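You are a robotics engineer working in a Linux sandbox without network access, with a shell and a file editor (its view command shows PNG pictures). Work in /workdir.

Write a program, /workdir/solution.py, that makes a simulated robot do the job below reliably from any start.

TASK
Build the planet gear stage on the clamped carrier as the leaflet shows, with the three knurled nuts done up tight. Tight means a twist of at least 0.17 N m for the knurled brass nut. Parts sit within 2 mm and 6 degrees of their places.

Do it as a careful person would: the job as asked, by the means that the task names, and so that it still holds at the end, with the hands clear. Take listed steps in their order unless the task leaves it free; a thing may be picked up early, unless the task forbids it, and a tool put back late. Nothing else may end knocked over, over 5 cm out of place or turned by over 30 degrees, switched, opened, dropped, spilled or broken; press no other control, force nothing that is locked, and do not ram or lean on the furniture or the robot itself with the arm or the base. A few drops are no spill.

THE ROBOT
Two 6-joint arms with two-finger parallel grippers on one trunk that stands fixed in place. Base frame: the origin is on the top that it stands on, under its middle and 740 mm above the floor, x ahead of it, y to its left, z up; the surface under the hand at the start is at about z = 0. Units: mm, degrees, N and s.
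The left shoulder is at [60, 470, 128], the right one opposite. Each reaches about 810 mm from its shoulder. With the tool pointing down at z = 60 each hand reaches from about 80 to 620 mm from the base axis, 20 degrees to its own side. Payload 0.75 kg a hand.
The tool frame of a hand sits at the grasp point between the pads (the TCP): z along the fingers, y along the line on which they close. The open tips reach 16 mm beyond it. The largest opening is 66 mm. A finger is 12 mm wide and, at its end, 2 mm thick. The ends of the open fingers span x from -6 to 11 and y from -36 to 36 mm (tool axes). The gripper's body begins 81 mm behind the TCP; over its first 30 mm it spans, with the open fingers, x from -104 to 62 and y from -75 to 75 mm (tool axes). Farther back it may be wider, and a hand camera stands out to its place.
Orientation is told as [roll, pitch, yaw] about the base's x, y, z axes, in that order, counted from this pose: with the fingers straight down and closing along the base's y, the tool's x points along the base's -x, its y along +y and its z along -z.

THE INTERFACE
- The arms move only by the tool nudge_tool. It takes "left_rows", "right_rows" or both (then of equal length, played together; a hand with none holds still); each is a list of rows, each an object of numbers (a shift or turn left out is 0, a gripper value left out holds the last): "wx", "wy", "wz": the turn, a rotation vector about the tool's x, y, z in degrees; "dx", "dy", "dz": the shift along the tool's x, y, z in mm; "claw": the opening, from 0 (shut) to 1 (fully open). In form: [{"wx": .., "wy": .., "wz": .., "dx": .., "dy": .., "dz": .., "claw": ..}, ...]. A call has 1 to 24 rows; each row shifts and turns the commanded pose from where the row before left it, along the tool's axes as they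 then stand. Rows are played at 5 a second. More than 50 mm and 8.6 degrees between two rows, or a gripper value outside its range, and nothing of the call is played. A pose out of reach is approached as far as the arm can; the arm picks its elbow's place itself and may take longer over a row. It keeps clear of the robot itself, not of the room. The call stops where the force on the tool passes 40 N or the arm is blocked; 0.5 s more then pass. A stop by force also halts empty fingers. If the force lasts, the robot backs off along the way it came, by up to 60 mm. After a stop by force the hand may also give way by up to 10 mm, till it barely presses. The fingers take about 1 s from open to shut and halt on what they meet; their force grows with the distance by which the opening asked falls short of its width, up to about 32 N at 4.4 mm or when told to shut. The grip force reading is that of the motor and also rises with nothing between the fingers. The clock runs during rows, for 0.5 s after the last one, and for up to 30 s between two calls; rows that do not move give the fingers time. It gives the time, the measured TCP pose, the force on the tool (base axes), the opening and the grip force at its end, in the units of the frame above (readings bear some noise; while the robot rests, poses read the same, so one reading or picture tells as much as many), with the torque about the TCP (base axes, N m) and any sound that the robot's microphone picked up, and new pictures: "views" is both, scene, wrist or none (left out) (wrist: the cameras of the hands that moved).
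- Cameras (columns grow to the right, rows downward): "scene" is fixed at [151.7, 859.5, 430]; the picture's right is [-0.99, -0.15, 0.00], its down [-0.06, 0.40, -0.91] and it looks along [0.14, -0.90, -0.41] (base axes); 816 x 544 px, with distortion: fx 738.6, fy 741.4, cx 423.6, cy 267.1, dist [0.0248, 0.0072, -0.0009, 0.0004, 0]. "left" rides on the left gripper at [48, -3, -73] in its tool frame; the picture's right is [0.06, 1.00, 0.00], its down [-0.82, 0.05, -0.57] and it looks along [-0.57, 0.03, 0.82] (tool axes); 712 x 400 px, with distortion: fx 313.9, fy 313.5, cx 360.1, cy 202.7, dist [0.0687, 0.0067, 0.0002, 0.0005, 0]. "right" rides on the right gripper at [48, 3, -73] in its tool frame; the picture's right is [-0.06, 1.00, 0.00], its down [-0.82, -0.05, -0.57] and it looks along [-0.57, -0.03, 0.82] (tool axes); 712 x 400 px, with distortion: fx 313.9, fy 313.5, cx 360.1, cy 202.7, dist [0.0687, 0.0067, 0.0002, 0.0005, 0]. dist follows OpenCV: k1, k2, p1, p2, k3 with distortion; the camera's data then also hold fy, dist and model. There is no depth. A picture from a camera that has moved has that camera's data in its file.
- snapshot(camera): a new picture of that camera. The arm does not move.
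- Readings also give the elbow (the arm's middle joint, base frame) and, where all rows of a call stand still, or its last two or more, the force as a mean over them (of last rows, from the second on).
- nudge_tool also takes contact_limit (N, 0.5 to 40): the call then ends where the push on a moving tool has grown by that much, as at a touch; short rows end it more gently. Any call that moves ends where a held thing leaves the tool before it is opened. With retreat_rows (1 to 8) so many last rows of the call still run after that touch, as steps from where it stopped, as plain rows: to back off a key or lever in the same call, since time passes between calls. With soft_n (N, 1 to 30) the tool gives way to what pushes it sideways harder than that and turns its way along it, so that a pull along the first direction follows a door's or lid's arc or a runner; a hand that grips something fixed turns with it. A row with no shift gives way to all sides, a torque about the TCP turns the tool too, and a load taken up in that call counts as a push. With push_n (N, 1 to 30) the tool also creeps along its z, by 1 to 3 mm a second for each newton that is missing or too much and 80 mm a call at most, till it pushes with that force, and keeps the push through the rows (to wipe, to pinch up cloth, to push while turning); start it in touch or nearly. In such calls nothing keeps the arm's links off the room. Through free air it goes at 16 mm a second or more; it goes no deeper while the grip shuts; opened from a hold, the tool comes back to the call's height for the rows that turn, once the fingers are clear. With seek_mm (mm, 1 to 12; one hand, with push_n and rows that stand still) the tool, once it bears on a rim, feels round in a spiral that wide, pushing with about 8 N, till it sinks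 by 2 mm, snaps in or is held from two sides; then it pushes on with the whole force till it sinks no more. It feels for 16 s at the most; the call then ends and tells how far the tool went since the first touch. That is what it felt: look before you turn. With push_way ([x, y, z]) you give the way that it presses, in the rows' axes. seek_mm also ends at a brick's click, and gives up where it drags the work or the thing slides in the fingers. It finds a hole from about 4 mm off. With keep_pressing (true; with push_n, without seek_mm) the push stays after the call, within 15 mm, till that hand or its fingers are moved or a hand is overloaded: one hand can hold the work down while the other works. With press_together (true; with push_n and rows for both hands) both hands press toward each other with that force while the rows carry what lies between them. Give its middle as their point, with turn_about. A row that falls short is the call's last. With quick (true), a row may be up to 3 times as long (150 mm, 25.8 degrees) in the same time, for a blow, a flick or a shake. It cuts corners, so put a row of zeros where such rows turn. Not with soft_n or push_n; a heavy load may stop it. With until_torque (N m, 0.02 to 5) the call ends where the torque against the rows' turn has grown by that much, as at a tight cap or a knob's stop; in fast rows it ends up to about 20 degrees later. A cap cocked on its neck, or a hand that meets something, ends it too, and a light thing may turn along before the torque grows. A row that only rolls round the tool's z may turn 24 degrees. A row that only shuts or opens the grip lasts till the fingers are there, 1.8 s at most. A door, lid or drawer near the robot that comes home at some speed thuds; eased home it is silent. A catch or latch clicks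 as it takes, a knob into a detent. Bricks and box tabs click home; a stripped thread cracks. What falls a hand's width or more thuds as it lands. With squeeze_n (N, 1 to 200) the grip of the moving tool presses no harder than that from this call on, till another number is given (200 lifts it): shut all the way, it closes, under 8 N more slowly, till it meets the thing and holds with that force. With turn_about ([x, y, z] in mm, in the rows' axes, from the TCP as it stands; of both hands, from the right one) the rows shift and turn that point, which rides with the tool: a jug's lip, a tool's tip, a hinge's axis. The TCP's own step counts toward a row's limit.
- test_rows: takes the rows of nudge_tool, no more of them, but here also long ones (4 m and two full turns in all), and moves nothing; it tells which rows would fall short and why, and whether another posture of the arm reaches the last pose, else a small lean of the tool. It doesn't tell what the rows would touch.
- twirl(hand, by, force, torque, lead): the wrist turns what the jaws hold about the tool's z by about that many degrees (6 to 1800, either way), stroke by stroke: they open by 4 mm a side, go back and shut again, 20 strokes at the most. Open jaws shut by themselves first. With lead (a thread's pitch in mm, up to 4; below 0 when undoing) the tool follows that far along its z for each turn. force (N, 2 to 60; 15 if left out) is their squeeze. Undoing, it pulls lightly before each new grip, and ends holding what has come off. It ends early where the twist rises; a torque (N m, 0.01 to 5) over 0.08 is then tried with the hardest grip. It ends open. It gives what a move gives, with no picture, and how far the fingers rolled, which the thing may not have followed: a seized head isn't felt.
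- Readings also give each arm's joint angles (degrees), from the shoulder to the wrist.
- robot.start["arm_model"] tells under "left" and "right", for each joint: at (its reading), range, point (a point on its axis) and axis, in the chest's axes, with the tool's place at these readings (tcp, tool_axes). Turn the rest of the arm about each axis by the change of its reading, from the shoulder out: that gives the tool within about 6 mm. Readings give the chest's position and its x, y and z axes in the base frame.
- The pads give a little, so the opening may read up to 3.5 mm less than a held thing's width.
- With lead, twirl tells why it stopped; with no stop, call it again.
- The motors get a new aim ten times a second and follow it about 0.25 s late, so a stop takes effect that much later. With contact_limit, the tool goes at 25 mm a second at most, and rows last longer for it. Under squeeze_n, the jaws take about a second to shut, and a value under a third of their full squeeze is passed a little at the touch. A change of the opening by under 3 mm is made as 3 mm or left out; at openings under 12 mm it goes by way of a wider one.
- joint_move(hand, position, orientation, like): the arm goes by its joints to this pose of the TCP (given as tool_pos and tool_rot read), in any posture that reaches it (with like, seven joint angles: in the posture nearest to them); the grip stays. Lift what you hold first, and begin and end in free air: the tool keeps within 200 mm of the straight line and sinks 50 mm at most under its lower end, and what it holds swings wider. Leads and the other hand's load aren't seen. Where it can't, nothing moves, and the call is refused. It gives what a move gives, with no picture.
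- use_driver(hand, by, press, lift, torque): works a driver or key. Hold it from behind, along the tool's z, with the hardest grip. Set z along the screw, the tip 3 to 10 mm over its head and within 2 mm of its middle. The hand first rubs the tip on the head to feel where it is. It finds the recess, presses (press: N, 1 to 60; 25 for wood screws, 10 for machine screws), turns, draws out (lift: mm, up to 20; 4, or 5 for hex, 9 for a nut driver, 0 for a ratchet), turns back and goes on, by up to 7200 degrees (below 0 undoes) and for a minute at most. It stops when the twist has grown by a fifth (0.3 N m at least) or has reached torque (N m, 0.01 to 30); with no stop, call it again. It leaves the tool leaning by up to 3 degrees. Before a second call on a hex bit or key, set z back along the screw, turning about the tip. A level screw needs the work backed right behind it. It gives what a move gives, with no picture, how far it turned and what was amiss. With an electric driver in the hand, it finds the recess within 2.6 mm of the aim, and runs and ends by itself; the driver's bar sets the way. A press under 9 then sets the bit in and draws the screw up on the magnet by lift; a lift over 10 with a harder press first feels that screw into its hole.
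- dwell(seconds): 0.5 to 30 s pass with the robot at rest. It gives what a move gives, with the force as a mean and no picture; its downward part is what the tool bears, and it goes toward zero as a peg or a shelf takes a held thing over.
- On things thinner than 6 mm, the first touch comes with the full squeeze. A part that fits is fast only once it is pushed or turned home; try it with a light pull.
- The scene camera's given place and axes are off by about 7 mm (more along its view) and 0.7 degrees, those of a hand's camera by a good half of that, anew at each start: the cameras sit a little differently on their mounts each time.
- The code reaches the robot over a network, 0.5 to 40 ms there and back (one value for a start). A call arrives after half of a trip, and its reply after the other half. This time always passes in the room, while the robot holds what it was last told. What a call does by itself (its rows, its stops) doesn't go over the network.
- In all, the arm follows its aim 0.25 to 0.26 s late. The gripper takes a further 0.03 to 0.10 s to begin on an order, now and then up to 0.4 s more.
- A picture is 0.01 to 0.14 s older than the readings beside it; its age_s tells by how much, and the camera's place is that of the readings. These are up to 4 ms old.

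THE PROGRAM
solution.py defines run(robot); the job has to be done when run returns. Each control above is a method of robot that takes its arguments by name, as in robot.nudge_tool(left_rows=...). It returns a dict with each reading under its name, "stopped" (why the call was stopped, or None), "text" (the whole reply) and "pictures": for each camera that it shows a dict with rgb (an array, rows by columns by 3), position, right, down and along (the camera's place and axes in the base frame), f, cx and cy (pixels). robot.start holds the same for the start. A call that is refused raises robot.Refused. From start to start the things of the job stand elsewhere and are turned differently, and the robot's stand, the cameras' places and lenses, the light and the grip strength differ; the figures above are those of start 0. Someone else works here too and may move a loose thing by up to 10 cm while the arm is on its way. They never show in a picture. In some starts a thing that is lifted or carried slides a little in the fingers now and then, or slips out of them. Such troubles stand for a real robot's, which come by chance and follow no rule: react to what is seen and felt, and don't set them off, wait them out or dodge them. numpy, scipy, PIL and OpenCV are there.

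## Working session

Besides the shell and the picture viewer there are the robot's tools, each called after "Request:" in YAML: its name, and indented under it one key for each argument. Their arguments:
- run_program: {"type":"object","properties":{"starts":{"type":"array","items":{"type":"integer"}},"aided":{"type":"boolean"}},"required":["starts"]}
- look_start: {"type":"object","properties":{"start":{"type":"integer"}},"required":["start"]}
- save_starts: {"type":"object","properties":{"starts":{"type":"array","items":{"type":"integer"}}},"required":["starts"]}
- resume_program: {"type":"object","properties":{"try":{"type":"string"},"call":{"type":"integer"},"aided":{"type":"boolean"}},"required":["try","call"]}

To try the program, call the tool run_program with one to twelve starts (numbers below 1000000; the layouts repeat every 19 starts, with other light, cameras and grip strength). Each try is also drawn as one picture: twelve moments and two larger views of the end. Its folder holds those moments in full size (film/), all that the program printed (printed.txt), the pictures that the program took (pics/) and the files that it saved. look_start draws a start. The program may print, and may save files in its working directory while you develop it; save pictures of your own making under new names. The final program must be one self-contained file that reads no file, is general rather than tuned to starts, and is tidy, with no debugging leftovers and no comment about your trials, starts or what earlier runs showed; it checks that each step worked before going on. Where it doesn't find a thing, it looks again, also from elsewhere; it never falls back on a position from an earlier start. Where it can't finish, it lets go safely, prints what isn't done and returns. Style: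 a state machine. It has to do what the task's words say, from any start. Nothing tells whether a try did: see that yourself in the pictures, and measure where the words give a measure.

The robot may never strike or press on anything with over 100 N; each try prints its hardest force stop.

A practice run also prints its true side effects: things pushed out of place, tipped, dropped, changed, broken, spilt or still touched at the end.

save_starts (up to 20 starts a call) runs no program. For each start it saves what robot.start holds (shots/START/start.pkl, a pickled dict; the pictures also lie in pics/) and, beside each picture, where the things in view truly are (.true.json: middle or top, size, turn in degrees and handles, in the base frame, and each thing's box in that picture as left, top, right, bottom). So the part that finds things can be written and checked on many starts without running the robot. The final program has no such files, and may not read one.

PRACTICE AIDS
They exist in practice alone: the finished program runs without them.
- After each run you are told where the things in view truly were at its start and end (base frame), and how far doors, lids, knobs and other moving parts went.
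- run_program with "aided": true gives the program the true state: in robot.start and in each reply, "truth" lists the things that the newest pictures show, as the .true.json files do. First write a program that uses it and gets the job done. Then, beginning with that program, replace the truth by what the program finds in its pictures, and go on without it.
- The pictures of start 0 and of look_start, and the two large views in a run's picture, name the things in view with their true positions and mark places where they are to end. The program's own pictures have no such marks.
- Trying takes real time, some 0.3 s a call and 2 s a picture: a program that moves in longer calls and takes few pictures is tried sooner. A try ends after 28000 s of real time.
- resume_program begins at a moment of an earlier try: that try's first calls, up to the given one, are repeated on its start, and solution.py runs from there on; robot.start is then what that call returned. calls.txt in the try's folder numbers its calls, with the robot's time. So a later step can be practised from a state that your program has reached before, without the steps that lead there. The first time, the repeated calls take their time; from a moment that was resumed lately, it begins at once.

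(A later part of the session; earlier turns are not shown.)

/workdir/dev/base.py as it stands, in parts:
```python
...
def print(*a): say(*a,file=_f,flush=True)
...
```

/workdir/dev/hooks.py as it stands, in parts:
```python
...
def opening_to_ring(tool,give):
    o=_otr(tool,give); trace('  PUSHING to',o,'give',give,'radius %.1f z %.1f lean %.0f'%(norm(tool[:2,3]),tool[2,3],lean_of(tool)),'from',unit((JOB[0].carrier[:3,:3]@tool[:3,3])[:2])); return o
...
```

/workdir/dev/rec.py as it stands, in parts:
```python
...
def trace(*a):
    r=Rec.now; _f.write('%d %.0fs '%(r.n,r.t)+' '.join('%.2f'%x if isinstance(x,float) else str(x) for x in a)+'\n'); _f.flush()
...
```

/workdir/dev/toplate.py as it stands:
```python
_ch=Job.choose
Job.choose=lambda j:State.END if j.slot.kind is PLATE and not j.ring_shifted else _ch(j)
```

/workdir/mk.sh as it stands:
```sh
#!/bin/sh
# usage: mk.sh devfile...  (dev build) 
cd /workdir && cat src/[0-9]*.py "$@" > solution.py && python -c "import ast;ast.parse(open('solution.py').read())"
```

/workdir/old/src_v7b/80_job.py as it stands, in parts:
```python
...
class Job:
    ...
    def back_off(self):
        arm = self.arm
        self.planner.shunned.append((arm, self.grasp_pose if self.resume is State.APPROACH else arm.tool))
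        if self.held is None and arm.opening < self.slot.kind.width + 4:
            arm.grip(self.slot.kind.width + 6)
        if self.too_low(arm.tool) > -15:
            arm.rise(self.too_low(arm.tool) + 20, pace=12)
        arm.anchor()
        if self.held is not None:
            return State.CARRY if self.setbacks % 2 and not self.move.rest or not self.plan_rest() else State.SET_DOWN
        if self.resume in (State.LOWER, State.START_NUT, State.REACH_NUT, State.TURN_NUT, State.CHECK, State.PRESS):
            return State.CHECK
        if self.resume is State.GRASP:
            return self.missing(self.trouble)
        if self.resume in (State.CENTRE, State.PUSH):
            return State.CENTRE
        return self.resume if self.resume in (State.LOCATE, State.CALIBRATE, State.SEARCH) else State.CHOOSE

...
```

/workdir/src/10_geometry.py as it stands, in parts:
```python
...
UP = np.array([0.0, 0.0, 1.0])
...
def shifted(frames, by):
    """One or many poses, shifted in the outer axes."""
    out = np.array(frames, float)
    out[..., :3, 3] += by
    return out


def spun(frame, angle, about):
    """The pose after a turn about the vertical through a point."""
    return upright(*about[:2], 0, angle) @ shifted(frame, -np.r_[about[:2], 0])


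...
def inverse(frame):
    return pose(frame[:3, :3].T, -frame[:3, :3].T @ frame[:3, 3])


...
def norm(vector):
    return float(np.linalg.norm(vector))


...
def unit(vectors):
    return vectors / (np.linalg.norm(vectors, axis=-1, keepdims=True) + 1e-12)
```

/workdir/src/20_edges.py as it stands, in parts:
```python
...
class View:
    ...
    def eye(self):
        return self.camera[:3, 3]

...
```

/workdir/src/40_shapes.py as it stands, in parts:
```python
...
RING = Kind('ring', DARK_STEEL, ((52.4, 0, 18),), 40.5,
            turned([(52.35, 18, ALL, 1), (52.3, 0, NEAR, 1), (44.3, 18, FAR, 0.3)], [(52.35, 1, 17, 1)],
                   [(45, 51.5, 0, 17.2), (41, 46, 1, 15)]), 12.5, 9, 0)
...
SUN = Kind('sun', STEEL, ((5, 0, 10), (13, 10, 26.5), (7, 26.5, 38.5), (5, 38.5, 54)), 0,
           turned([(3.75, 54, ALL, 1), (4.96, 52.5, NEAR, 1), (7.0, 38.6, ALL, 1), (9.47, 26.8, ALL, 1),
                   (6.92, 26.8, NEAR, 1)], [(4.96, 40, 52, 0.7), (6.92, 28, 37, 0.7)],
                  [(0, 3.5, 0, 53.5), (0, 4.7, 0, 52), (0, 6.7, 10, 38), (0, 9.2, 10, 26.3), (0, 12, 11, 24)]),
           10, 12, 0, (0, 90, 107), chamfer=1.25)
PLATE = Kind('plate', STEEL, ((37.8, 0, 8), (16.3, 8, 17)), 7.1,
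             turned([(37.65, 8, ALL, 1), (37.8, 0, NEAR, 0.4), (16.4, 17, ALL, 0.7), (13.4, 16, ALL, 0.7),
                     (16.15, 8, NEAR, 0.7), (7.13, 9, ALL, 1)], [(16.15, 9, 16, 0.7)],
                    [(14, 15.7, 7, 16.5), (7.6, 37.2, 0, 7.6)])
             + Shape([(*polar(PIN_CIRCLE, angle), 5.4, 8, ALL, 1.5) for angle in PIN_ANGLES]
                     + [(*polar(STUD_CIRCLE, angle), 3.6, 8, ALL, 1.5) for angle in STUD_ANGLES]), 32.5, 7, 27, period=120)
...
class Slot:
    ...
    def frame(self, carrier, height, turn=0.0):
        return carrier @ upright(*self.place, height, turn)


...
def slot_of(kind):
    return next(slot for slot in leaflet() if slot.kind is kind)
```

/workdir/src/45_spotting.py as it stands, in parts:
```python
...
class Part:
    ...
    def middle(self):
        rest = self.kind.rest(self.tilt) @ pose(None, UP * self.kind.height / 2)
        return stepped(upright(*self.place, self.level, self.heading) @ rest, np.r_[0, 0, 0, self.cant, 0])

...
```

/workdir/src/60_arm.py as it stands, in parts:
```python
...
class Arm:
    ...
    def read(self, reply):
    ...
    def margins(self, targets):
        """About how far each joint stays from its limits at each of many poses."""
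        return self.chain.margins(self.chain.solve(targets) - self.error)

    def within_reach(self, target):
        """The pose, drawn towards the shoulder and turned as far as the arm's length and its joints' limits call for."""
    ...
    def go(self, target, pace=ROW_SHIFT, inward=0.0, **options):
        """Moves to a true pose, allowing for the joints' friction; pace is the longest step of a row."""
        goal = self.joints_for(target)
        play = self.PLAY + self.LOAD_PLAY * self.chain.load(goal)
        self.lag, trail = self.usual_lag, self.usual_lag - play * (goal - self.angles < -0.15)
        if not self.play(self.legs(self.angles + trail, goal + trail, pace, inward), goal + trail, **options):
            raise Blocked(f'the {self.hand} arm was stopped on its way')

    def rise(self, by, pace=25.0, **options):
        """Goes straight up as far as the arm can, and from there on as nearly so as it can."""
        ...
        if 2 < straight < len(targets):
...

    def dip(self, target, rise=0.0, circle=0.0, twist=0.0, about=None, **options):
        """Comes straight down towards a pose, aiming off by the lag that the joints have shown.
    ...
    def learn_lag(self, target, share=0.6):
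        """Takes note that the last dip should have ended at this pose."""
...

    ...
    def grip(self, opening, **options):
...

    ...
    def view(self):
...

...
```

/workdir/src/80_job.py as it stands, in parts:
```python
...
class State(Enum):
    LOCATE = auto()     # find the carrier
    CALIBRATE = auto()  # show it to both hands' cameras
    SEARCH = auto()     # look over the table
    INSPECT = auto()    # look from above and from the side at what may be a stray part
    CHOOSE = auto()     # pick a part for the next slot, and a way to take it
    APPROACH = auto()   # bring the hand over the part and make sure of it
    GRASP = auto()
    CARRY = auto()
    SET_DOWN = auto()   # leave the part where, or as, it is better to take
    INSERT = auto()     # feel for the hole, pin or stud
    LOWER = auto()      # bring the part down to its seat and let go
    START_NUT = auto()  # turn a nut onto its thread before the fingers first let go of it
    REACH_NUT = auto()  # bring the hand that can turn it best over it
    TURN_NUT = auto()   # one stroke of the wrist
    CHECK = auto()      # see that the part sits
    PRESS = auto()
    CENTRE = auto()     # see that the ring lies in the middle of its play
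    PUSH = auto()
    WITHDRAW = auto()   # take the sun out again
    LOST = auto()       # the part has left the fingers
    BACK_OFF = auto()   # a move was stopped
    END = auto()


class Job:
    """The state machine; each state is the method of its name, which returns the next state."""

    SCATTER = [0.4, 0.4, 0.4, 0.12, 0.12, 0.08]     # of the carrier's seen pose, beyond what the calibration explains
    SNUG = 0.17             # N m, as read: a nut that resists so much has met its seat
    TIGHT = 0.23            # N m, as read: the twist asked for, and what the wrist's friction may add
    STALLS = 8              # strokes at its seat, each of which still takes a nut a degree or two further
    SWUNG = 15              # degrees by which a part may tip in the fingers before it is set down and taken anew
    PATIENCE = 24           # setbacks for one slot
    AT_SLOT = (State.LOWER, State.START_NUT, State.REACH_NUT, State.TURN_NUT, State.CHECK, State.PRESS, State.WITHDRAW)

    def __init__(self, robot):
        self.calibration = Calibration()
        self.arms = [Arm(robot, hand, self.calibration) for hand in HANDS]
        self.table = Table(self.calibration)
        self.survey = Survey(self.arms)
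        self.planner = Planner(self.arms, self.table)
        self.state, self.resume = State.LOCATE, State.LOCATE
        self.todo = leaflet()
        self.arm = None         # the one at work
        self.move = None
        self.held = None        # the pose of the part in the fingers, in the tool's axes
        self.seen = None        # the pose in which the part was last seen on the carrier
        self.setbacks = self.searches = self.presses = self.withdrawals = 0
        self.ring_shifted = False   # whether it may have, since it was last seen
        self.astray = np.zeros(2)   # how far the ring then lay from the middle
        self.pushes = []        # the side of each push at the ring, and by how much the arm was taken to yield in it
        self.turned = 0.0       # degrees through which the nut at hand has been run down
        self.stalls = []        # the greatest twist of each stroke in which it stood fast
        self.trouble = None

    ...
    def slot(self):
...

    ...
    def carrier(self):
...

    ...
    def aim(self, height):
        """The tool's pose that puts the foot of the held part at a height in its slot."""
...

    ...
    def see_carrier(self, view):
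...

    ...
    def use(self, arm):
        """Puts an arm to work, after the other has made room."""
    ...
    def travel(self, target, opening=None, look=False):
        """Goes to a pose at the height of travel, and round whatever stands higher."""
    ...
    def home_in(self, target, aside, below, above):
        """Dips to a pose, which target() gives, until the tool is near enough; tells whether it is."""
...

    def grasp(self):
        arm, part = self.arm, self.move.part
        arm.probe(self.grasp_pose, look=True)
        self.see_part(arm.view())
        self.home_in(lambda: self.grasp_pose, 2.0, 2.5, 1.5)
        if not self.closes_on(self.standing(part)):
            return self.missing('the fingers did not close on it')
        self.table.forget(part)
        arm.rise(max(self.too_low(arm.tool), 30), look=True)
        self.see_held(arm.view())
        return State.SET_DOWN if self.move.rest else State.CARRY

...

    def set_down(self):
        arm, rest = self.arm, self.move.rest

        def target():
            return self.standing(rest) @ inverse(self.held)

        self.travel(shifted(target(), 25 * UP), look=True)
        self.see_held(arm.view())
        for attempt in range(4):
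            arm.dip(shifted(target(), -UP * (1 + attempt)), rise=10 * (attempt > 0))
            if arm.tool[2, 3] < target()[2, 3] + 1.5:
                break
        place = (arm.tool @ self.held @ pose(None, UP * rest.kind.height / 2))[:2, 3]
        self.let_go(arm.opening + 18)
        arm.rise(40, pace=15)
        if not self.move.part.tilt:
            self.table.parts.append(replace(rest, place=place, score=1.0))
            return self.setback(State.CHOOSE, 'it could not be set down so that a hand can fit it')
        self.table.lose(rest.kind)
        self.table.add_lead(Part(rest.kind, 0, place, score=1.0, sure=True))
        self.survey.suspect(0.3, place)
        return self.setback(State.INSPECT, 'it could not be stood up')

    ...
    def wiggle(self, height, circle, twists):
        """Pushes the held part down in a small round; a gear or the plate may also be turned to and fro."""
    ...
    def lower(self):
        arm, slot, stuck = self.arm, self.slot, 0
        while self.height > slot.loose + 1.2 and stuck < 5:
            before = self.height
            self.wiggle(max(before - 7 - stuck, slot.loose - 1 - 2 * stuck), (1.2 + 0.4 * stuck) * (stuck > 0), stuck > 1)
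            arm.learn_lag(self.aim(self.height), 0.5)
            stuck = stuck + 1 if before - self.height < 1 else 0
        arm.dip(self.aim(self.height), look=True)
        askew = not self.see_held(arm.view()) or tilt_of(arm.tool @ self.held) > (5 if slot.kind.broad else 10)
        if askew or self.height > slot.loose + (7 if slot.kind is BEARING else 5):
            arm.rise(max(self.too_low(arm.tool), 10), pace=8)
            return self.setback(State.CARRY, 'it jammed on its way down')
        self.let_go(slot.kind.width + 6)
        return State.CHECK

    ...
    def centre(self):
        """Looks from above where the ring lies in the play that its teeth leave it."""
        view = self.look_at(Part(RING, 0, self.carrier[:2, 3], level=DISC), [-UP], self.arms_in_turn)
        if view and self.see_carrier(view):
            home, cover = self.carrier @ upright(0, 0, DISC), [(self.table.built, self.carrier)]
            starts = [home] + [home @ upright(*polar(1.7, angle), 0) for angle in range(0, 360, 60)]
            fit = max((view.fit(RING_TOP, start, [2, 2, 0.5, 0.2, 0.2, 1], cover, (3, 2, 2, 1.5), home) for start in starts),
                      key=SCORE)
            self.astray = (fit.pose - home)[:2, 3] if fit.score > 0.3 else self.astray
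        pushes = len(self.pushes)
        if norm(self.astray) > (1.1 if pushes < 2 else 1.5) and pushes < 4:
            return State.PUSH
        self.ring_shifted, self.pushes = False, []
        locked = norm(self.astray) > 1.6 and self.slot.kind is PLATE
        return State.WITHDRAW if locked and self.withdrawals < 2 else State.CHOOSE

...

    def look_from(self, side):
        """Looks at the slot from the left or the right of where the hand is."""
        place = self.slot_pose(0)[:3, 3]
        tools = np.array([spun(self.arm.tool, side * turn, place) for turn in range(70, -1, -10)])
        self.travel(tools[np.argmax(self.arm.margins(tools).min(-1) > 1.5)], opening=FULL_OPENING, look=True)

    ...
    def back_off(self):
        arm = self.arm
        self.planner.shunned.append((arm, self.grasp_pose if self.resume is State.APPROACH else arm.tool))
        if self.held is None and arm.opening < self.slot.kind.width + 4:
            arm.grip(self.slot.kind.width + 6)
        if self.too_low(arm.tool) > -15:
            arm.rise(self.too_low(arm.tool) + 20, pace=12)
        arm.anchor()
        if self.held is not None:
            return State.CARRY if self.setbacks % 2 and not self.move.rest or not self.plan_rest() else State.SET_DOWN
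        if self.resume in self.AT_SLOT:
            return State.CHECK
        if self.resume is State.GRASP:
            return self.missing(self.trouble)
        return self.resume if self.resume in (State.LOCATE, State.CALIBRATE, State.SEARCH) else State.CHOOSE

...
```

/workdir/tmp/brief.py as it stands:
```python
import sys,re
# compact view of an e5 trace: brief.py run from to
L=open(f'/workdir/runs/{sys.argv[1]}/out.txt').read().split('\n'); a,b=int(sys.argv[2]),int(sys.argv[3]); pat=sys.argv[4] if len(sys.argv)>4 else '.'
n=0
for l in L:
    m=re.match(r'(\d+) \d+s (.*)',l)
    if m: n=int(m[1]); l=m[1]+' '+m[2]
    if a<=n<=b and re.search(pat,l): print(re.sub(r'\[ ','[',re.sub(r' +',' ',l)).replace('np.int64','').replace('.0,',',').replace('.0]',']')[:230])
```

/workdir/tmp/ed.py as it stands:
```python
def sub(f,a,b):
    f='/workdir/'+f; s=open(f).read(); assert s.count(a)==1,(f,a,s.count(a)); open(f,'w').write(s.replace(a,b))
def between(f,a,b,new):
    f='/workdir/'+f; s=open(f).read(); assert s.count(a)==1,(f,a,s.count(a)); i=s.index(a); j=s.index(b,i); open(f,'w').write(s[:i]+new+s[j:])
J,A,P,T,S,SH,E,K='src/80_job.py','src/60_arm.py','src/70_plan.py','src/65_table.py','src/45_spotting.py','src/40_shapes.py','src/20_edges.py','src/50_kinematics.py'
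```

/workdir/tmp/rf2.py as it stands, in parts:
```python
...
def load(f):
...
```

```bash
cd /workdir && python tmp/brief.py 035_start168 190 400 | cut -c1-190 | grep -E "RING|PUSHING|dip t|SETBACK|STOP|WITHDRAW|grip|CHECK" | head -90
```

```text
190 STATE CHECK 10
192 RING [-1.6 2. ] [-1.2 2. ] [144, -138, 101, 96] PUSH
196 PUSHING to 29.50 give 1.00 radius 69.9 z 52.8 lean 0 from [-0.7 0.7]
197 grip 30 -> 28.3
198 dip t [-1.3 1.1 -0.3] F [0.4 -2. 9.4]
199 grip 14 -> 13.7
201 RING [-1.3 2. ] [-1.2 2. ] [145, -136, 101, 96] PUSH
206 PUSHING to 35.25 give 2.63 radius 70.4 z 52.5 lean 0 from [-0.4 0.9]
207 grip 35 -> 33.1
208 dip t [-1.5 3.8 0. ] F [-3.7 4.7 10. ]
209 grip 14 -> 14.4
213 RING [-1.2 2. ] [-1.2 2. ] [145, -137, 101, 96] PUSH
219 PUSHING to 36.50 give 3.00 radius 70.9 z 51.8 lean 0 from [-0.4 0.9]
220 grip 36 -> 34.0
221 dip t [-0.9 3.6 -0.2] F [-2. 4.5 13.3]
222 grip 14 -> 14.0
226 RING [-1.2 1.9] [-1.2 2. ] [145, -137, 102, 96] PUSH
231 PUSHING to 35.25 give 3.00 radius 70.3 z 51.8 lean 0 from [-0.4 0.9]
232 grip 35 -> 32.6
233 dip t [-1.6 3.9 -1.1] F [-7.9 9.9 8.7]
234 grip 14 -> 14.0
238 RING [-1.1 2.1] [-1.2 2. ] [145, -137, 102, 96] WITHDRAW
238 STATE WITHDRAW 11
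243 grip 0 -> 8.8
244 SETBACK 1 it locks the ring at [385.1 16.9 153.8]
248 grip 27 -> 26.8
249 SETBACK 2 it could not be set down so that a hand can fit it at [347.4 176. 96.8]
251 RING [-1. 1.9] [-1.3 2. ] [145, -137, 102, 96] PUSH
255 PUSHING to 30.00 give 1.00 radius 70.9 z 51.3 lean 0 from [-0.5 0.9]
256 grip 30 -> 28.8
257 dip t [-0.3 1.8 -0.5] F [-1.1 2. 8.4]
258 grip 14 -> 14.0
262 RING [-1. 2.] [-1.3 2. ] [143, -136, 103, 96] PUSH
267 PUSHING to 32.75 give 2.56 radius 69.6 z 51.8 lean 0 from [-0.5 0.9]
268 grip 33 -> 30.4
269 dip t [-0.9 3.2 -0.3] F [-5.9 7.9 9.9]
270 grip 14 -> 13.9
273 RING [-0.7 2.1] [-1.3 2. ] [142, -136, 104, 95] PUSH
277 PUSHING to 34.75 give 3.00 radius 70.9 z 49.8 lean 0 from [-0.3 1. ]
278 grip 35 -> 33.1
279 dip t [2.3 2.9 -0.4] F [0.1 1.9 8.2]
280 grip 14 -> 13.7
283 RING [1.5 -1.3] [0.7 -1. ] [131, -132, 104, 94] PUSH
289 PUSHING to 33.75 give 1.79 radius 71.2 z 52.4 lean 4 from [0.7 -0.7]
290 grip 34 -> 33.3
291 dip t [0.5 -2.5 -2.6] F [-9.3 -13.7 -0.5]
292 grip 14 -> 14.4
295 RING [-0.3 2.2] [-0.3 2. ] [137, -134, 104, 95] CHOOSE
301 grip 0 -> 8.8
310 grip 16 -> 15.8
310 STATE CHECK 10
313 RING [-0.3 2. ] [0. 2.] [136, -132, 106, 95] PUSH
319 PUSHING to 30.50 give 1.00 radius 71.2 z 50.9 lean 0 from [-0.1 1. ]
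320 grip 30 -> 30.1
321 dip t [0.3 0.2 -2.8] F [4.8 -5.2 5.7]
322 grip 14 -> 13.7
325 RING [1.5 -1.2] [1. -1.] [129, -130, 105, 93] PUSH
331 PUSHING to 24.50 give 0.02 radius 69.3 z 51.4 lean 8 from [0.8 -0.6]
332 grip 24 -> 24.7
333 dip t [0.1 -2.1 -3.3] F [-9.7 -14. -0.7]
334 grip 14 -> 13.5
337 RING [-0.1 0.5] [0. 0.] [129, -132, 105, 93] CHOOSE
```

```bash
cd /workdir/tmp && cp ../old/src_v7b/65_table.py ../src/65_table.py && cat > e12.py <<'E'
from ed import *
old=open('/workdir/old/src_v7b/80_job.py').read()
between(J,"    def grasp(self):","    def set_down(self):",old[old.index("    def grasp(self):"):old.index("    def set_down(self):")])
sub(J,"    WITHDRAW = auto()   # take the sun out again\n","    TURN_SUN = auto()   # free a ring that will not be pushed\n")
sub(J,"self.presses = self.withdrawals = 0","self.presses = self.sun_turns = 0")
sub(J,"""    AT_SLOT = (State.LOWER, State.START_NUT, State.REACH_NUT, State.TURN_NUT, State.CHECK, State.PRESS, State.WITHDRAW)
""","")
sub(J,"""        if self.resume in self.AT_SLOT:
""","""        if self.resume in (State.LOWER, State.START_NUT, State.REACH_NUT, State.TURN_NUT, State.CHECK, State.PRESS):
""")
between(J,"        pushes = len(self.pushes)\n","    def look_from(self, side):",'''        pushes, self.pushes = self.pushes, []
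        if norm(self.astray) > (1.1 if len(pushes) < 2 else 1.5):
            if len(pushes) < 3:
                self.pushes = pushes
                return State.PUSH
            if self.slot.kind is PLATE and self.sun_turns < 3:
                return State.TURN_SUN
        self.ring_shifted = False
        return State.CHOOSE

    def push(self):
        """Opens the hand beside the ring, so that the back of a finger pushes it to the middle."""
        side, give = self.pushes[-1] if self.pushes else (np.zeros(2), 1.0)
        give = min(give + 0.7 * self.astray @ side, 3.0)
        self.pushes.append((unit(self.astray), give))
        move = self.planner.push(self.astray, self.arm)
        if np.isfinite(move.cost):
            if self.reaches(move.arm, move.hold, 14) and self.see_carrier(self.arm.view()):
                self.arm.grip(opening_to_ring(inverse(self.carrier) @ self.arm.tool, give))
                self.arm.grip(14)
            self.arm.rise(50, pace=15)
        return State.CENTRE

    def turn_sun(self):
        """Turns the gears a little, since teeth that stand tip to tip hold the ring off the middle."""
        arm, hold = self.move.arm, slot_of(SUN).frame(np.eye(4), slot_of(SUN).seat, self.move.turn) @ self.move.hold
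        self.sun_turns += 1
        if self.reaches(arm, hold, SUN.width + 12):
            tools = np.array([spun(arm.tool, turn, self.carrier[:3, 3]) for turn in (-30, 30)])
            arm.grip(0)
            arm.go(arm.within_reach(tools[arm.margins(tools).min(-1).argmax()]), pace=10)
            arm.grip(SUN.width + 12)
        arm.rise(50, pace=15)
        return State.CENTRE

    def reaches(self, arm, hold, opening):
        """Brings an empty hand down to a pose in the carrier's frame; tells whether it got there."""
        self.use(arm)
        self.travel(shifted(self.carrier @ hold, 25 * UP), opening=opening, look=True)
        self.see_carrier(arm.view())
        return self.home_in(lambda: self.carrier @ hold, 1.5, 2, 2)

''')
sub(J,"""        arm.dip(self.aim(self.height), look=True)
        askew =""","""        for _ in range(4 * (slot.kind is RING)):
            if self.offset > 1.2:       # a tooth may stand on a planet's, tip to tip
                self.wiggle(slot.loose, 0, True)
                arm.learn_lag(self.aim(self.height), 0.5)
        arm.dip(self.aim(self.height), look=True)
        askew =""")
E
python e12.py && cd .. && cat > dev/oldck.py <<'E'
def prepare(job):
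    if not hasattr(job,'sun_turns'):
        job.pushes=[]; job.sun_turns=0; job.ring_shifted=False; job.astray=np.zeros(2)
    trace('TODO',[s.kind.name for s in job.todo])
E
./mk.sh dev/rec.py dev/hooks.py dev/oldck.py dev/toplate.py && python -c "import solution" && sed -n '/    def centre/,/    def push/p' src/80_job.py; grep -n "def spun" -A5 src/10_geometry.py
```

```text
    def centre(self):
        """Looks from above where the ring lies in the play that its teeth leave it."""
        view = self.look_at(Part(RING, 0, self.carrier[:2, 3], level=DISC), [-UP], self.arms_in_turn)
        if view and self.see_carrier(view):
            home, cover = self.carrier @ upright(0, 0, DISC), [(self.table.built, self.carrier)]
            starts = [home] + [home @ upright(*polar(1.7, angle), 0) for angle in range(0, 360, 60)]
            fit = max((view.fit(RING_TOP, start, [2, 2, 0.5, 0.2, 0.2, 1], cover, (3, 2, 2, 1.5), home) for start in starts),
                      key=SCORE)
            self.astray = (fit.pose - home)[:2, 3] if fit.score > 0.3 else self.astray
        pushes, self.pushes = self.pushes, []
        if norm(self.astray) > (1.1 if len(pushes) < 2 else 1.5):
            if len(pushes) < 3:
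                self.pushes = pushes
                return State.PUSH
            if self.slot.kind is PLATE and self.sun_turns < 3:
                return State.TURN_SUN
        self.ring_shifted = False
        return State.CHOOSE

    def push(self):
36:def spun(frame, angle, about):
37-    """The pose after a turn about the vertical through a point."""
38-    return upright(*about[:2], 0, angle) @ shifted(frame, -np.r_[about[:2], 0])
39-
40-
41-def stepped(frame, step):
```

Request:
resume_program:
  try: "033_start168"
  call: 190
  aided: true

```text
start 168: the program ran to its end; ended at 633 s after 57 calls; force stops 0; side effects: none; picture: runs/036_start168/film.png
truly, at the start (base frame, mm): planet pin middle [553.0, 289.0, 20.0], turned 0.0 degrees; flanged bronze bush middle [361.0, 217.0, 10.0], turned -89.0 degrees; planet gear middle [297.0, 63.0, 8.0], turned -170.0 degrees; planet pin middle [195.0, 109.0, 20.0], turned -74.0 degrees; flanged bronze bush middle [364.0, 286.0, 10.0], turned 69.0 degrees; planet gear middle [537.0, 78.0, 8.0], turned -113.0 degrees; planet pin middle [253.0, -63.0, 20.0], turned 114.0 degrees; flanged bronze bush middle [102.0, 237.0, 10.0], turned 172.0 degrees; planet gear middle [146.0, 108.0, 8.0], turned 72.0 degrees; toothed ring gear middle [388.0, -202.0, 9.0], turned -84.0 degrees; sun gear shaft middle [298.0, -25.0, 27.0], turned -135.0 degrees; carrier top plate middle [529.0, -134.0, 9.0], turned -175.0 degrees; sun shaft bearing middle [602.0, -268.0, 4.0], turned 32.0 degrees; knurled brass nut middle [174.0, -265.0, 11.0], turned -123.0 degrees; knurled brass nut middle [364.0, -95.0, 11.0], turned -59.0 degrees; knurled brass nut middle [427.0, -100.0, 11.0], turned -39.0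 degrees
truly, at the end (base frame, mm): planet pin middle [372.0, 2.0, 32.0], turned 152.0 degrees; flanged bronze bush middle [412.0, 24.0, 34.0], turned -157.0 degrees; planet gear middle [412.0, 24.0, 34.0], turned 158.0 degrees; planet pin middle [371.0, 48.0, 32.0], turned 58.0 degrees; flanged bronze bush middle [371.0, 48.0, 34.0], turned 81.0 degrees; planet gear middle [372.0, 1.0, 34.0], turned -116.0 degrees; planet pin middle [412.0, 24.0, 32.0], turned -168.0 degrees; flanged bronze bush middle [372.0, 2.0, 34.0], turned -55.0 degrees; planet gear middle [371.0, 48.0, 34.0], turned 120.0 degrees; toothed ring gear middle [386.0, 26.0, 33.0], turned 101.0 degrees; sun gear shaft middle [385.0, 26.0, 41.0], turned -147.0 degrees; carrier top plate middle [529.0, -134.0, 9.0], turned -175.0 degrees; sun shaft bearing middle [602.0, -268.0, 4.0], turned 32.0 degrees; knurled brass nut middle [174.0, -265.0, 11.0], turned -123.0 degrees; knurled brass nut middle [364.0, -95.0, 11.0], turned -59.0 degrees; knurled brass nut middle [427.0, -100.0, 11.0], turned -39.0 degrees
Not done: plate, bearing, nut, nut, nut. Stopped at the plate, as None.
138 633
```

```bash
cd /workdir && python tmp/brief.py 036_start168 190 400 | cut -c1-190 | grep -E "RING|PUSHING|dip t|SETBACK|STOP|TURN|grip|CHECK" | head -90; python - <<'E'
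import pickle,numpy as np
L=pickle.load(open('runs/036_start168/log.pkl','rb'))
for i,(n,a,o) in enumerate(L):
    if 32<i<44: print(i+190,n,{k[5:]:v for k,v in o.items() if k.startswith('left') and k.endswith(('tool_pos','tool_rot','wrist_force','opening','torque'))})
E
```

```text
190 STATE CHECK 10
192 RING [-1.5 2. ] [-1.2 2. ] [144, -138, 101, 96] PUSH
197 PUSHING to 30.75 give 1.00 radius 70.7 z 52.4 lean 0 from [-0.7 0.8]
198 grip 31 -> 29.3
199 grip 14 -> 14.4
201 RING [-1.3 1.9] [-1.2 2. ] [144, -137, 101, 96] PUSH
205 PUSHING to 34.25 give 2.62 radius 70.6 z 51.3 lean 0 from [-0.7 0.8]
206 grip 34 -> 32.0
207 grip 14 -> 14.0
210 RING [-1.2 2. ] [-1.2 2. ] [145, -136, 101, 96] PUSH
215 PUSHING to 35.00 give 3.00 radius 70.3 z 51.3 lean 0 from [-0.4 0.9]
216 grip 35 -> 32.6
217 grip 14 -> 13.7
221 RING [-1.1 1.9] [-1.2 2. ] [145, -136, 101, 96] TURN_SUN
221 STATE TURN_SUN 11
229 grip 0 -> 8.8
231 grip 22 -> 22.0
233 RING [-0.7 2.6] [-0.2 1.8] [163, -118, 121, 101] PUSH
239 PUSHING to 29.25 give 1.00 radius 70.4 z 51.1 lean 0 from [-0.1 1. ]
240 grip 29 -> 28.3
241 grip 14 -> 14.2
244 RING [0.5 0.8] [1. 1.] [158, -116, 120, 101] CHOOSE
223 nudge_tool {'tool_pos': [383.3, 20.4, 98.0], 'tool_rot': [0.8, 0.6, -109.0], 'wrist_force': [1.3, -1.4, 4.4], 'wrist_torque': [0.19, 0.19, -0.02], 'opening': 22.1}
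224 nudge_tool {'tool_pos': [382.2, 21.2, 68.9], 'tool_rot': [0.3, 0.8, -109.0], 'wrist_force': [3.6, -4.8, 3.6], 'wrist_torque': [0.24, 0.2, 0.03], 'opening': 22.1}
225 nudge_tool {'tool_pos': [382.7, 19.0, 75.4], 'tool_rot': [0.8, 0.6, -109.0], 'wrist_force': [1.5, -2.6, 4.4], 'wrist_torque': [0.17, 0.25, 0.01], 'opening': 22.1}
226 nudge_tool {'tool_pos': [383.5, 22.4, 71.5], 'tool_rot': [0.5, 0.9, -109.0], 'wrist_force': [-1.0, 1.4, 3.5], 'wrist_torque': [0.16, 0.2, -0.02], 'opening': 22.1}
227 nudge_tool {'tool_pos': [383.0, 22.3, 72.8], 'tool_rot': [0.8, 0.7, -109.1], 'wrist_force': [3.2, -3.7, 3.9], 'wrist_torque': [0.2, 0.22, 0.0], 'opening': 22.1}
228 nudge_tool {'tool_pos': [383.5, 19.7, 71.2], 'tool_rot': [0.7, 0.8, -109.0], 'wrist_force': [1.7, -3.2, 3.8], 'wrist_torque': [0.23, 0.21, 0.01], 'opening': 22.1}
229 nudge_tool {'tool_pos': [382.7, 20.2, 68.8], 'tool_rot': [0.3, 1.0, -109.0], 'wrist_force': [-9.6, 13.8, -0.9], 'wrist_torque': [-0.26, -0.13, 0.0], 'opening': 8.8}
230 nudge_tool {'tool_pos': [381.3, 21.0, 69.2], 'tool_rot': [-0.1, 1.0, -138.3], 'wrist_force': [11.1, -16.5, 0.2], 'wrist_torque': [0.29, 0.13, 0.06], 'opening': 8.8}
231 nudge_tool {'tool_pos': [382.1, 20.1, 70.5], 'tool_rot': [0.3, 1.0, -138.7], 'wrist_force': [11.5, -14.6, -1.0], 'wrist_torque': [0.28, 0.12, 0.01], 'opening': 22.0}
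232 nudge_tool {'tool_pos': [383.8, 17.2, 128.6], 'tool_rot': [1.5, 0.8, -138.6], 'wrist_force': [-4.3, 5.9, -5.4], 'wrist_torque': [-0.18, -0.22, 0.0], 'opening': 22.0}
233 nudge_tool {'tool_pos': [379.8, 18.5, 149.6], 'tool_rot': [0.5, 20.6, -163.4], 'wrist_force': [9.2, -18.6, 3.8], 'wrist_torque': [0.2, 0.21, 0.11], 'opening': 65.5}
```

```bash
cd /workdir && echo "033_start168 164" > dev/resume.txt
```

```text
(no output)
```

Request:
resume_program:
  try: "033_start168"
  call: 164
  aided: true

```text
start 168: the program ran to its end; ended at 528 s after 32 calls; force stops 0; side effects: none; picture: runs/037_start168/film.png
truly, at the start (base frame, mm): planet pin middle [553.0, 289.0, 20.0], turned 0.0 degrees; flanged bronze bush middle [361.0, 217.0, 10.0], turned -89.0 degrees; planet gear middle [297.0, 63.0, 8.0], turned -170.0 degrees; planet pin middle [195.0, 109.0, 20.0], turned -74.0 degrees; flanged bronze bush middle [364.0, 286.0, 10.0], turned 69.0 degrees; planet gear middle [537.0, 78.0, 8.0], turned -113.0 degrees; planet pin middle [253.0, -63.0, 20.0], turned 114.0 degrees; flanged bronze bush middle [102.0, 237.0, 10.0], turned 172.0 degrees; planet gear middle [146.0, 108.0, 8.0], turned 72.0 degrees; toothed ring gear middle [388.0, -202.0, 9.0], turned -84.0 degrees; sun gear shaft middle [298.0, -25.0, 27.0], turned -135.0 degrees; carrier top plate middle [529.0, -134.0, 9.0], turned -175.0 degrees; sun shaft bearing middle [602.0, -268.0, 4.0], turned 32.0 degrees; knurled brass nut middle [174.0, -265.0, 11.0], turned -123.0 degrees; knurled brass nut middle [364.0, -95.0, 11.0], turned -59.0 degrees; knurled brass nut middle [427.0, -100.0, 11.0], turned -39.0 degrees
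truly, at the end (base frame, mm): planet pin middle [371.0, 2.0, 32.0], turned 148.0 degrees; flanged bronze bush middle [412.0, 25.0, 34.0], turned -171.0 degrees; planet gear middle [412.0, 25.0, 34.0], turned 143.0 degrees; planet pin middle [371.0, 48.0, 32.0], turned 56.0 degrees; flanged bronze bush middle [371.0, 48.0, 34.0], turned 79.0 degrees; planet gear middle [371.0, 2.0, 34.0], turned -122.0 degrees; planet pin middle [412.0, 25.0, 32.0], turned -167.0 degrees; flanged bronze bush middle [371.0, 2.0, 34.0], turned -60.0 degrees; planet gear middle [371.0, 48.0, 34.0], turned 106.0 degrees; toothed ring gear middle [385.0, 25.0, 33.0], turned 96.0 degrees; sun gear shaft middle [385.0, 25.0, 41.0], turned -124.0 degrees; carrier top plate middle [529.0, -134.0, 9.0], turned -175.0 degrees; sun shaft bearing middle [602.0, -268.0, 4.0], turned 32.0 degrees; knurled brass nut middle [174.0, -265.0, 11.0], turned -123.0 degrees; knurled brass nut middle [364.0, -95.0, 11.0], turned -59.0 degrees; knurled brass nut middle [427.0, -100.0, 11.0], turned -39.0 degrees
Not done: plate, bearing, nut, nut, nut. Stopped at the plate, as None.
135 528
```

```bash
cd /workdir && python tmp/brief.py 037_start168 160 400 | cut -c1-170 | grep -vE "see car|see part" | head -90
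```

```text
164 TODO ['ring', 'sun', 'plate', 'bearing', 'nut', 'nut', 'nut']
164 STATE CARRY 9
166 held 0.66/0.67 n182 [0. 0.1 -0. -0.2 -0.2 0. ] h 49.5 sw 1
167 held 0.63/0.64 n181 [0. -0. 0. -0. -0.1 0. ] h 19.8 sw 1
167 STATE INSERT 9
168 dip r [-0.2 -2.4 -5.3] h 1.0 off 2.8 tilt 1.0 F [1.6 0.5 -0.6]
168 held 0.59/0.59 n180 [0. 0. -0.1 -0.1 -0. 0. ] h 1.2 sw 1
169 dip r [-2.8 0.5 -5.3] h 1.2 off 3.0 tilt 0.7 F [1.4 3.6 -0.7]
169 held 0.63/0.63 n179 [0. 0. -0. -0.1 -0.1 0. ] h 1.2 sw 1
170 dip r [0.1 -0.6 -0.2] h 6.6 off 0.8 tilt 0.3 F [0.4 1.1 -0.9]
170 held 0.59/0.59 n181 [0.1 -0. 0. 0. 0.1 0. ] h 6.6 sw 1
171 dip [-0.3 -0.4 -0.8] h -5.9 off 0.5 tilt 0.2 F [-3.2 -4.5 -2.5]
171 held 0.65/0.66 n179 [-0. 0. -0.1 -0. -0.1 0. ] h -5.9 sw 1
171 STATE LOWER 9
172 dip [0.4 0.2 0.3] h -9.8 off 0.4 tilt 0.2 F [-1.9 -3.2 -1.3]
173 dip [-0.4 0.3 -2.8] h -12.6 off 0.6 tilt 0.3 F [1.5 -0.1 -2.4]
173 held 0.70/0.70 n179 [-0. -0. -0. -0.1 -0.1 0. ] h -12.6 sw 1
174 grip 18 -> 18.5
174 STATE CHECK 9
175 placed 0.70 n186 [0.3 0.1 0.2 -0.5 0.1 0. ] TRUE [385. 25.] [24, 42] t0 y96.0
175 placed 0.39 n151 [1.9 -2. 1.8 4.1 0.4 0. ] TRUE [385. 25.] [24, 42] t0 y96.0
175 STATE CHOOSE 10
175 STATE CENTRE 10
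176 RING [0. 0.6] [0.3 0. ] [137, -124, 108, 96] CHOOSE
176 STATE CHOOSE 10
176 PLAN sun left cost 0.8 at [293.6 -24.5] tilt 0 score 2.34 lean 0 span 10 
176 STATE APPROACH 10
180 STATE GRASP 10
181 dip r [1. -0.9 1. ] F [1.6 -3.2 4. ]
182 grip 0 -> 8.8
183 held 0.58/0.60 n88 [-0.1 -0.3 0.1 0.4 -0.1 -0. ] h 69.3 sw 0
183 STATE CARRY 10
184 held 0.65/0.66 n89 [-0. -0. 0.1 0.1 -0.1 0. ] h 70.8 sw 1
185 held 0.65/0.66 n88 [0. 0. 0.1 -0. 0.1 0. ] h 38.6 sw 1
185 STATE INSERT 10
186 dip r [-0.8 -0. -2.8] h 4.2 off 1.3 tilt 0.5 F [3.4 -4. 2.5]
186 held 0.63/0.64 n88 [-0. 0.1 -0.1 -0.1 -0. -0. ] h 4.6 sw 0
187 dip [0.5 0.1 2.2] h -2.8 off 0.3 tilt 0.2 F [7.9 -9.6 10.5]
187 held 0.61/0.59 n87 [-0.2 -0.2 0.1 0.1 -0.3 0. ] h -2.9 sw 1
187 STATE LOWER 10
188 dip [0.7 0.8 0.8] h -9.1 off 1.2 tilt 0.1 F [1.1 -0.8 4.6]
189 dip [-0.4 0.1 -0.5] h -16.5 off 0.4 tilt 0.2 F [-5.6 9.2 0.5]
190 dip [-0.4 -0.2 -1.1] h -17.6 off 0.4 tilt 0.3 F [-0.1 -0.2 2.4]
190 held 0.71/0.71 n88 [-0.2 0.3 -0. -0.3 -0.2 -0. ] h -17.6 sw 1
191 grip 16 -> 15.8
191 STATE CHECK 10
192 placed 0.66 n102 [-0. -0.2 -0.5 -0.8 0.5 0. ] TRUE [385. 25.] [14, 68] t0 y-124.0
192 placed 0.59 n104 [0.1 0.2 2.8 -1.4 0.7 0. ] TRUE [385. 25.] [14, 68] t0 y-124.0
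192 STATE CHOOSE 11
192 STATE CENTRE 11
193 RING [0.3 0.8] [0.2 0. ] [143, -122, 106, 96] CHOOSE
193 STATE CHOOSE 11
196 END 5 None
```

```bash
cd /workdir && for r in runs/032* runs/033* runs/021* runs/022*; do echo $r $(tail -1 $r/printed.txt) $(stat -c '%y' $r/pics/000_left.png $r/calls.txt $r/out.txt | cut -c12-19); done; ./mk.sh && python -m pyflakes solution.py 2>&1 | head; awk 'length>130{print FILENAME": "FNR": "length}' src/*; diff -r old/src_v7 src
```

```text
runs/032_start162 2517 1546 00:00:00 00:00:00 01:27:50
runs/032_start164 2563 1530 00:00:00 00:00:00 01:28:45
runs/032_start165 3036 1548 00:00:00 00:00:00 01:36:43
runs/032_start167 3528 1566 00:00:00 00:00:00 01:44:55
runs/033_start152 2001 1507 00:00:00 00:00:00 02:24:32
runs/033_start168 3490 1683 00:00:00 00:00:00 02:49:18
runs/033_start169 1904 1451 00:00:00 00:00:00 02:22:56
runs/033_start170 2390 1616 00:00:00 00:00:00 02:30:59
runs/021_start134 1911 1647 00:00:00 00:00:00 19:33:31
runs/021_start135 1725 1399 00:00:00 00:00:00 19:30:26
runs/021_start136 1522 1306 00:00:00 00:00:00 19:27:01
runs/021_start141 1769 1360 00:00:00 00:00:00 19:31:11
runs/022_start133 823 913 00:00:00 00:00:00 19:52:28
runs/022_start137 1742 1381 00:00:00 00:00:00 20:07:52
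runs/022_start138 1507 1340 00:00:00 00:00:00 20:04:11
runs/022_start139 00:00:00 00:00:00 19:45:26
runs/022_start140 00:00:00 00:00:00 19:58:44
runs/022_start142 2646 1400 00:00:00 00:00:00 20:23:13
python3.13: No module named pyflakes
src/70_plan.py: 35: 138
src/70_plan.py: 115: 132
src/70_plan.py: 199: 133
diff -r old/src_v7/40_shapes.py src/40_shapes.py
124a125
> RING_TOP = turned([(52.35, 18, ALL, 1), (44.3, 18, ALL, 2.5)], [], [])
173a175,178
> 
> 
> def slot_of(kind):
>     return next(slot for slot in leaflet() if slot.kind is kind)
diff -r old/src_v7/70_plan.py src/70_plan.py
193c193
<         slot = next(slot for slot in leaflet() if slot.kind is RING)
---
>         slot = slot_of(RING)
diff -r old/src_v7/80_job.py src/80_job.py
21a22
>     TURN_SUN = auto()   # free a ring that will not be pushed
49,50c50,53
<         self.setbacks = self.searches = self.presses = self.pushes = 0
<         self.give = 1.0         # by how much the arm yields when it pushes the ring
---
>         self.setbacks = self.searches = self.presses = self.sun_turns = 0
>         self.ring_shifted = False   # whether it may have, since it was last seen
>         self.astray = np.zeros(2)   # how far the ring then lay from the middle
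>         self.pushes = []        # the side of each push at the ring, and by how much the arm was taken to yield in it
296a300,301
>         if self.ring_shifted:
>             return State.CENTRE
471a477,480
>         for _ in range(4 * (slot.kind is RING)):
>             if self.offset > 1.2:       # a tooth may stand on a planet's, tip to tip
>                 self.wiggle(slot.loose, 0, True)
>                 arm.learn_lag(self.aim(self.height), 0.5)
562c571,572
<         return len(self.stalls) >= self.STALLS and max(self.stalls) > self.TIGHT
---
>         """Weak fingers need more strokes at the seat than strong ones."""
>         return sum(np.minimum(self.stalls, 0.3)) > 0.29 * self.STALLS and max(self.stalls) > self.TIGHT
591c601,602
<         return State.CENTRE if slot.kind is BEARING else State.CHOOSE
---
>         self.ring_shifted = slot.kind in (RING, SUN, BEARING)
>         return State.CHOOSE
595,607c606,621
<         self.pushes += 1
<         view = self.pushes < 6 and self.look_at(Part(RING, 0, self.carrier[:2, 3], level=DISC), [-UP], self.arms_in_turn)
<         if not view or not self.see_carrier(view):
<             return State.CHOOSE
<         home = self.carrier @ upright(0, 0, DISC)
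<         fit = view.find(RING.shape, home, np.diag(np.square([2, 2, 0.5, 0.2, 0.2, 1])))
<         astray = (fit.pose - home)[:2, 3]
<         if fit.score < 0.35 or norm(astray) < 1.1:
<             return State.CHOOSE
<         if self.pushes > 1:
<             self.give = min(self.give + 0.7 * astray @ unit(self.carrier[:2, :2] @ self.move.hold[:2, 3]), 3.0)
<         self.move = self.planner.push(astray, self.arm)
<         return State.PUSH if np.isfinite(self.move.cost) else State.CHOOSE
---
>         view = self.look_at(Part(RING, 0, self.carrier[:2, 3], level=DISC), [-UP], self.arms_in_turn)
>         if view and self.see_carrier(view):
>             home, cover = self.carrier @ upright(0, 0, DISC), [(self.table.built, self.carrier)]
>             starts = [home] + [home @ upright(*polar(1.7, angle), 0) for angle in range(0, 360, 60)]
>             fit = max((view.fit(RING_TOP, start, [2, 2, 0.5, 0.2, 0.2, 1], cover, (3, 2, 2, 1.5), home) for start in starts),
>                       key=SCORE)
>             self.astray = (fit.pose - home)[:2, 3] if fit.score > 0.3 else self.astray
>         pushes, self.pushes = self.pushes, []
>         if norm(self.astray) > (1.1 if len(pushes) < 2 else 1.5):
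>             if len(pushes) < 3:
>                 self.pushes = pushes
>                 return State.PUSH
>             if self.slot.kind is PLATE and self.sun_turns < 3:
>                 return State.TURN_SUN
>         self.ring_shifted = False
>         return State.CHOOSE
611,617c625,644
<         arm, hold = self.move.arm, self.move.hold
<         self.use(arm)
<         self.travel(shifted(self.carrier @ hold, 25 * UP), opening=14, look=True)
<         self.see_carrier(arm.view())
<         if self.home_in(lambda: self.carrier @ hold, 1.5, 2, 2) and self.see_carrier(arm.view()):
<             arm.grip(opening_to_ring(inverse(self.carrier) @ arm.tool, self.give))
<             arm.grip(14)
---
>         side, give = self.pushes[-1] if self.pushes else (np.zeros(2), 1.0)
>         give = min(give + 0.7 * self.astray @ side, 3.0)
>         self.pushes.append((unit(self.astray), give))
>         move = self.planner.push(self.astray, self.arm)
>         if np.isfinite(move.cost):
>             if self.reaches(move.arm, move.hold, 14) and self.see_carrier(self.arm.view()):
>                 self.arm.grip(opening_to_ring(inverse(self.carrier) @ self.arm.tool, give))
>                 self.arm.grip(14)
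>             self.arm.rise(50, pace=15)
>         return State.CENTRE
> 
>     def turn_sun(self):
>         """Turns the gears a little, since teeth that stand tip to tip hold the ring off the middle."""
>         arm, hold = self.move.arm, slot_of(SUN).frame(np.eye(4), slot_of(SUN).seat, self.move.turn) @ self.move.hold
>         self.sun_turns += 1
>         if self.reaches(arm, hold, SUN.width + 12):
>             tools = np.array([spun(arm.tool, turn, self.carrier[:3, 3]) for turn in (-30, 30)])
>             arm.grip(0)
>             arm.go(arm.within_reach(tools[arm.margins(tools).min(-1).argmax()]), pace=10)
>             arm.grip(SUN.width + 12)
620a648,654
>     def reaches(self, arm, hold, opening):
>         """Brings an empty hand down to a pose in the carrier's frame; tells whether it got there."""
>         self.use(arm)
>         self.travel(shifted(self.carrier @ hold, 25 * UP), opening=opening, look=True)
>         self.see_carrier(arm.view())
>         return self.home_in(lambda: self.carrier @ hold, 1.5, 2, 2)
> 
672,673d705
<         if self.resume in (State.CENTRE, State.PUSH):
<             return State.CENTRE
686c718,720
<         else:
---
>         if norm(self.astray) > 2:
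>             print(f'Not done: the ring lies {norm(self.astray):.1f} mm off its place.')
>         elif not self.todo:
```

```bash
cd /workdir && tail -3 runs/022_start139/printed.txt runs/022_start140/printed.txt; tail -2 runs/022_start139/out.txt runs/022_start140/out.txt | cut -c1-200; ls runs/022_start139 | grep -v ck_; free -m; df -h /workdir | tail -1; du -sh runs; cat dev/rec.py | head -50; sed -n '35p;115p;199p' src/70_plan.py
```

```text
calls.txt
film
film.png
log.pkl
out.txt
ov
pics
printed.txt
solution.py
vw
               total        used        free      shared  buff/cache   available
Mem:            3984         375        3588          13         276        3608
Swap:              0           0           0
/dev/vda        252G   18G   64G  22% /
16G	runs
import pickle, time, os, sys
np.set_printoptions(precision=1,suppress=True,linewidth=200)
_f=open('out.txt','w') if '/runs/' in os.getcwd() else sys.stdout
class Rec:
    now=None
    def __init__(s,robot,n=0):
        s.r=robot; s.n=n; s.Refused=robot.Refused; s.start=robot.start; s.log=[('start',{},s.strip(robot.start))]; s.t=0; s.t0=time.time(); s.last=dict(robot.start); Rec.now=s
    def strip(s,o): return {**o,'pictures':{a:{x:y for x,y in b.items() if x!='rgb'} for a,b in o.get('pictures',{}).items()}}
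    def __getattr__(s,n):
        if n.startswith('__'): raise AttributeError(n)
        def f(**k):
            o=getattr(s.r,n)(**k); s.n+=1; s.log.append((n,k,s.strip(o))); s.t=o.get('t',s.t); s.last.update(o); return o
        return f
    def __reduce__(s): return (_rec,())
    def save(s): pickle.dump(s.log,open('log.pkl','wb'))
def _rec(): return Rec.now
def trace(*a):
    r=Rec.now; _f.write('%d %.0fs '%(r.n,r.t)+' '.join('%.2f'%x if isinstance(x,float) else str(x) for x in a)+'\n'); _f.flush()
def shot(name,view,items):
    im=(255*(np.clip(view.rgb[...,::-1],0,255)/255)**.75).astype(np.uint8); im=cv2.resize(im,None,fx=2,fy=2,interpolation=cv2.INTER_CUBIC)
    for it in items:
        p,t,w=view.edges(*it)
        if len(p)==0: continue
        off,tr,_=view.match(it[1],p,t,w,2)
        for (u,v),t in zip(view.project(apply(it[1],p))*2+.5,tr/w): cv2.circle(im,(int(u*16),int(v*16)),12,(0,255,0) if t>.4 else (0,0,255),-1,cv2.LINE_AA,4)
    os.makedirs('ov',exist_ok=True); cv2.imwrite('ov/%04d_%s.jpg'%(Rec.now.n,name),im)
NAMES={'planet pin':'pin','flanged bronze bush':'bush','planet gear':'planet','toothed ring gear':'ring','sun gear shaft':'sun','carrier top plate':'plate','sun shaft bearing':'bearing','knurled brass nut':'nut'}
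def truth(name,near,within=40):
    T=[t for t in Rec.now.last.get('truth',[]) if NAMES.get(t['name'])==name and norm(np.subtract(t['centre'][:2],near[:2]))<within]
    if not T: return None
    t=min(T,key=lambda t:norm(np.subtract(t['centre'][:2],near[:2]))); return (t['centre'],t['foot_top_z'],t['tilt'],t['yaw'])
class _P(pickle.Pickler):
    def persistent_id(s,o):
        if isinstance(o,type) and globals().get(o.__name__) is o and o.__module__==_P.__module__: return ('c',o.__name__)
        if isinstance(o,Kind): return ('k',o.name)
        if isinstance(o,Rec): return ('r','')
        if isinstance(o,State): return ('s',o.name)
class _U(pickle.Unpickler):
    def persistent_load(s,p): return globals()[p[1]] if p[0]=='c' else Rec.now if p[0]=='r' else State[p[1]] if p[0]=='s' else next(k for k in KINDS if k.name==p[1])
import io
def _make(c,d):
    o=object.__new__(c); o.__dict__.update(d); return o
class _P(_P):
    def persistent_id(s,o):
        if o is _make: return ('c','_make')
        return super().persistent_id(o)
    def reducer_override(s,o):
        if not isinstance(o,type) and type(o).__module__==_P.__module__ and hasattr(o,'__dict__') and not callable(o): return (_make,(type(o),{}),{k:v for k,v in o.__dict__.items() if k not in('picture','last_view')})
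        return NotImplemented
def dump(o,name):
        holds += [grasp(kind, tilt, twist, lean, aside) for twist in (-90, 90) for lean in (-24, -12, 0, 12, 24) for aside in (-3.5, 3.5)]
        cost = self.strain(arm, tools, slot.clear - height) + np.where(lean < 41, lean / 8 + ((lean - 14).clip(0) / 7) ** 2, np.inf)
            costs = self.at_carrier(arm, slot, holds, slot.seat, self.table.relief()) + (amiss / 14) ** 2 + 0.5 * (arm is not active)tail: option used in invalid context -- 3
tail: option used in invalid context -- 2
```

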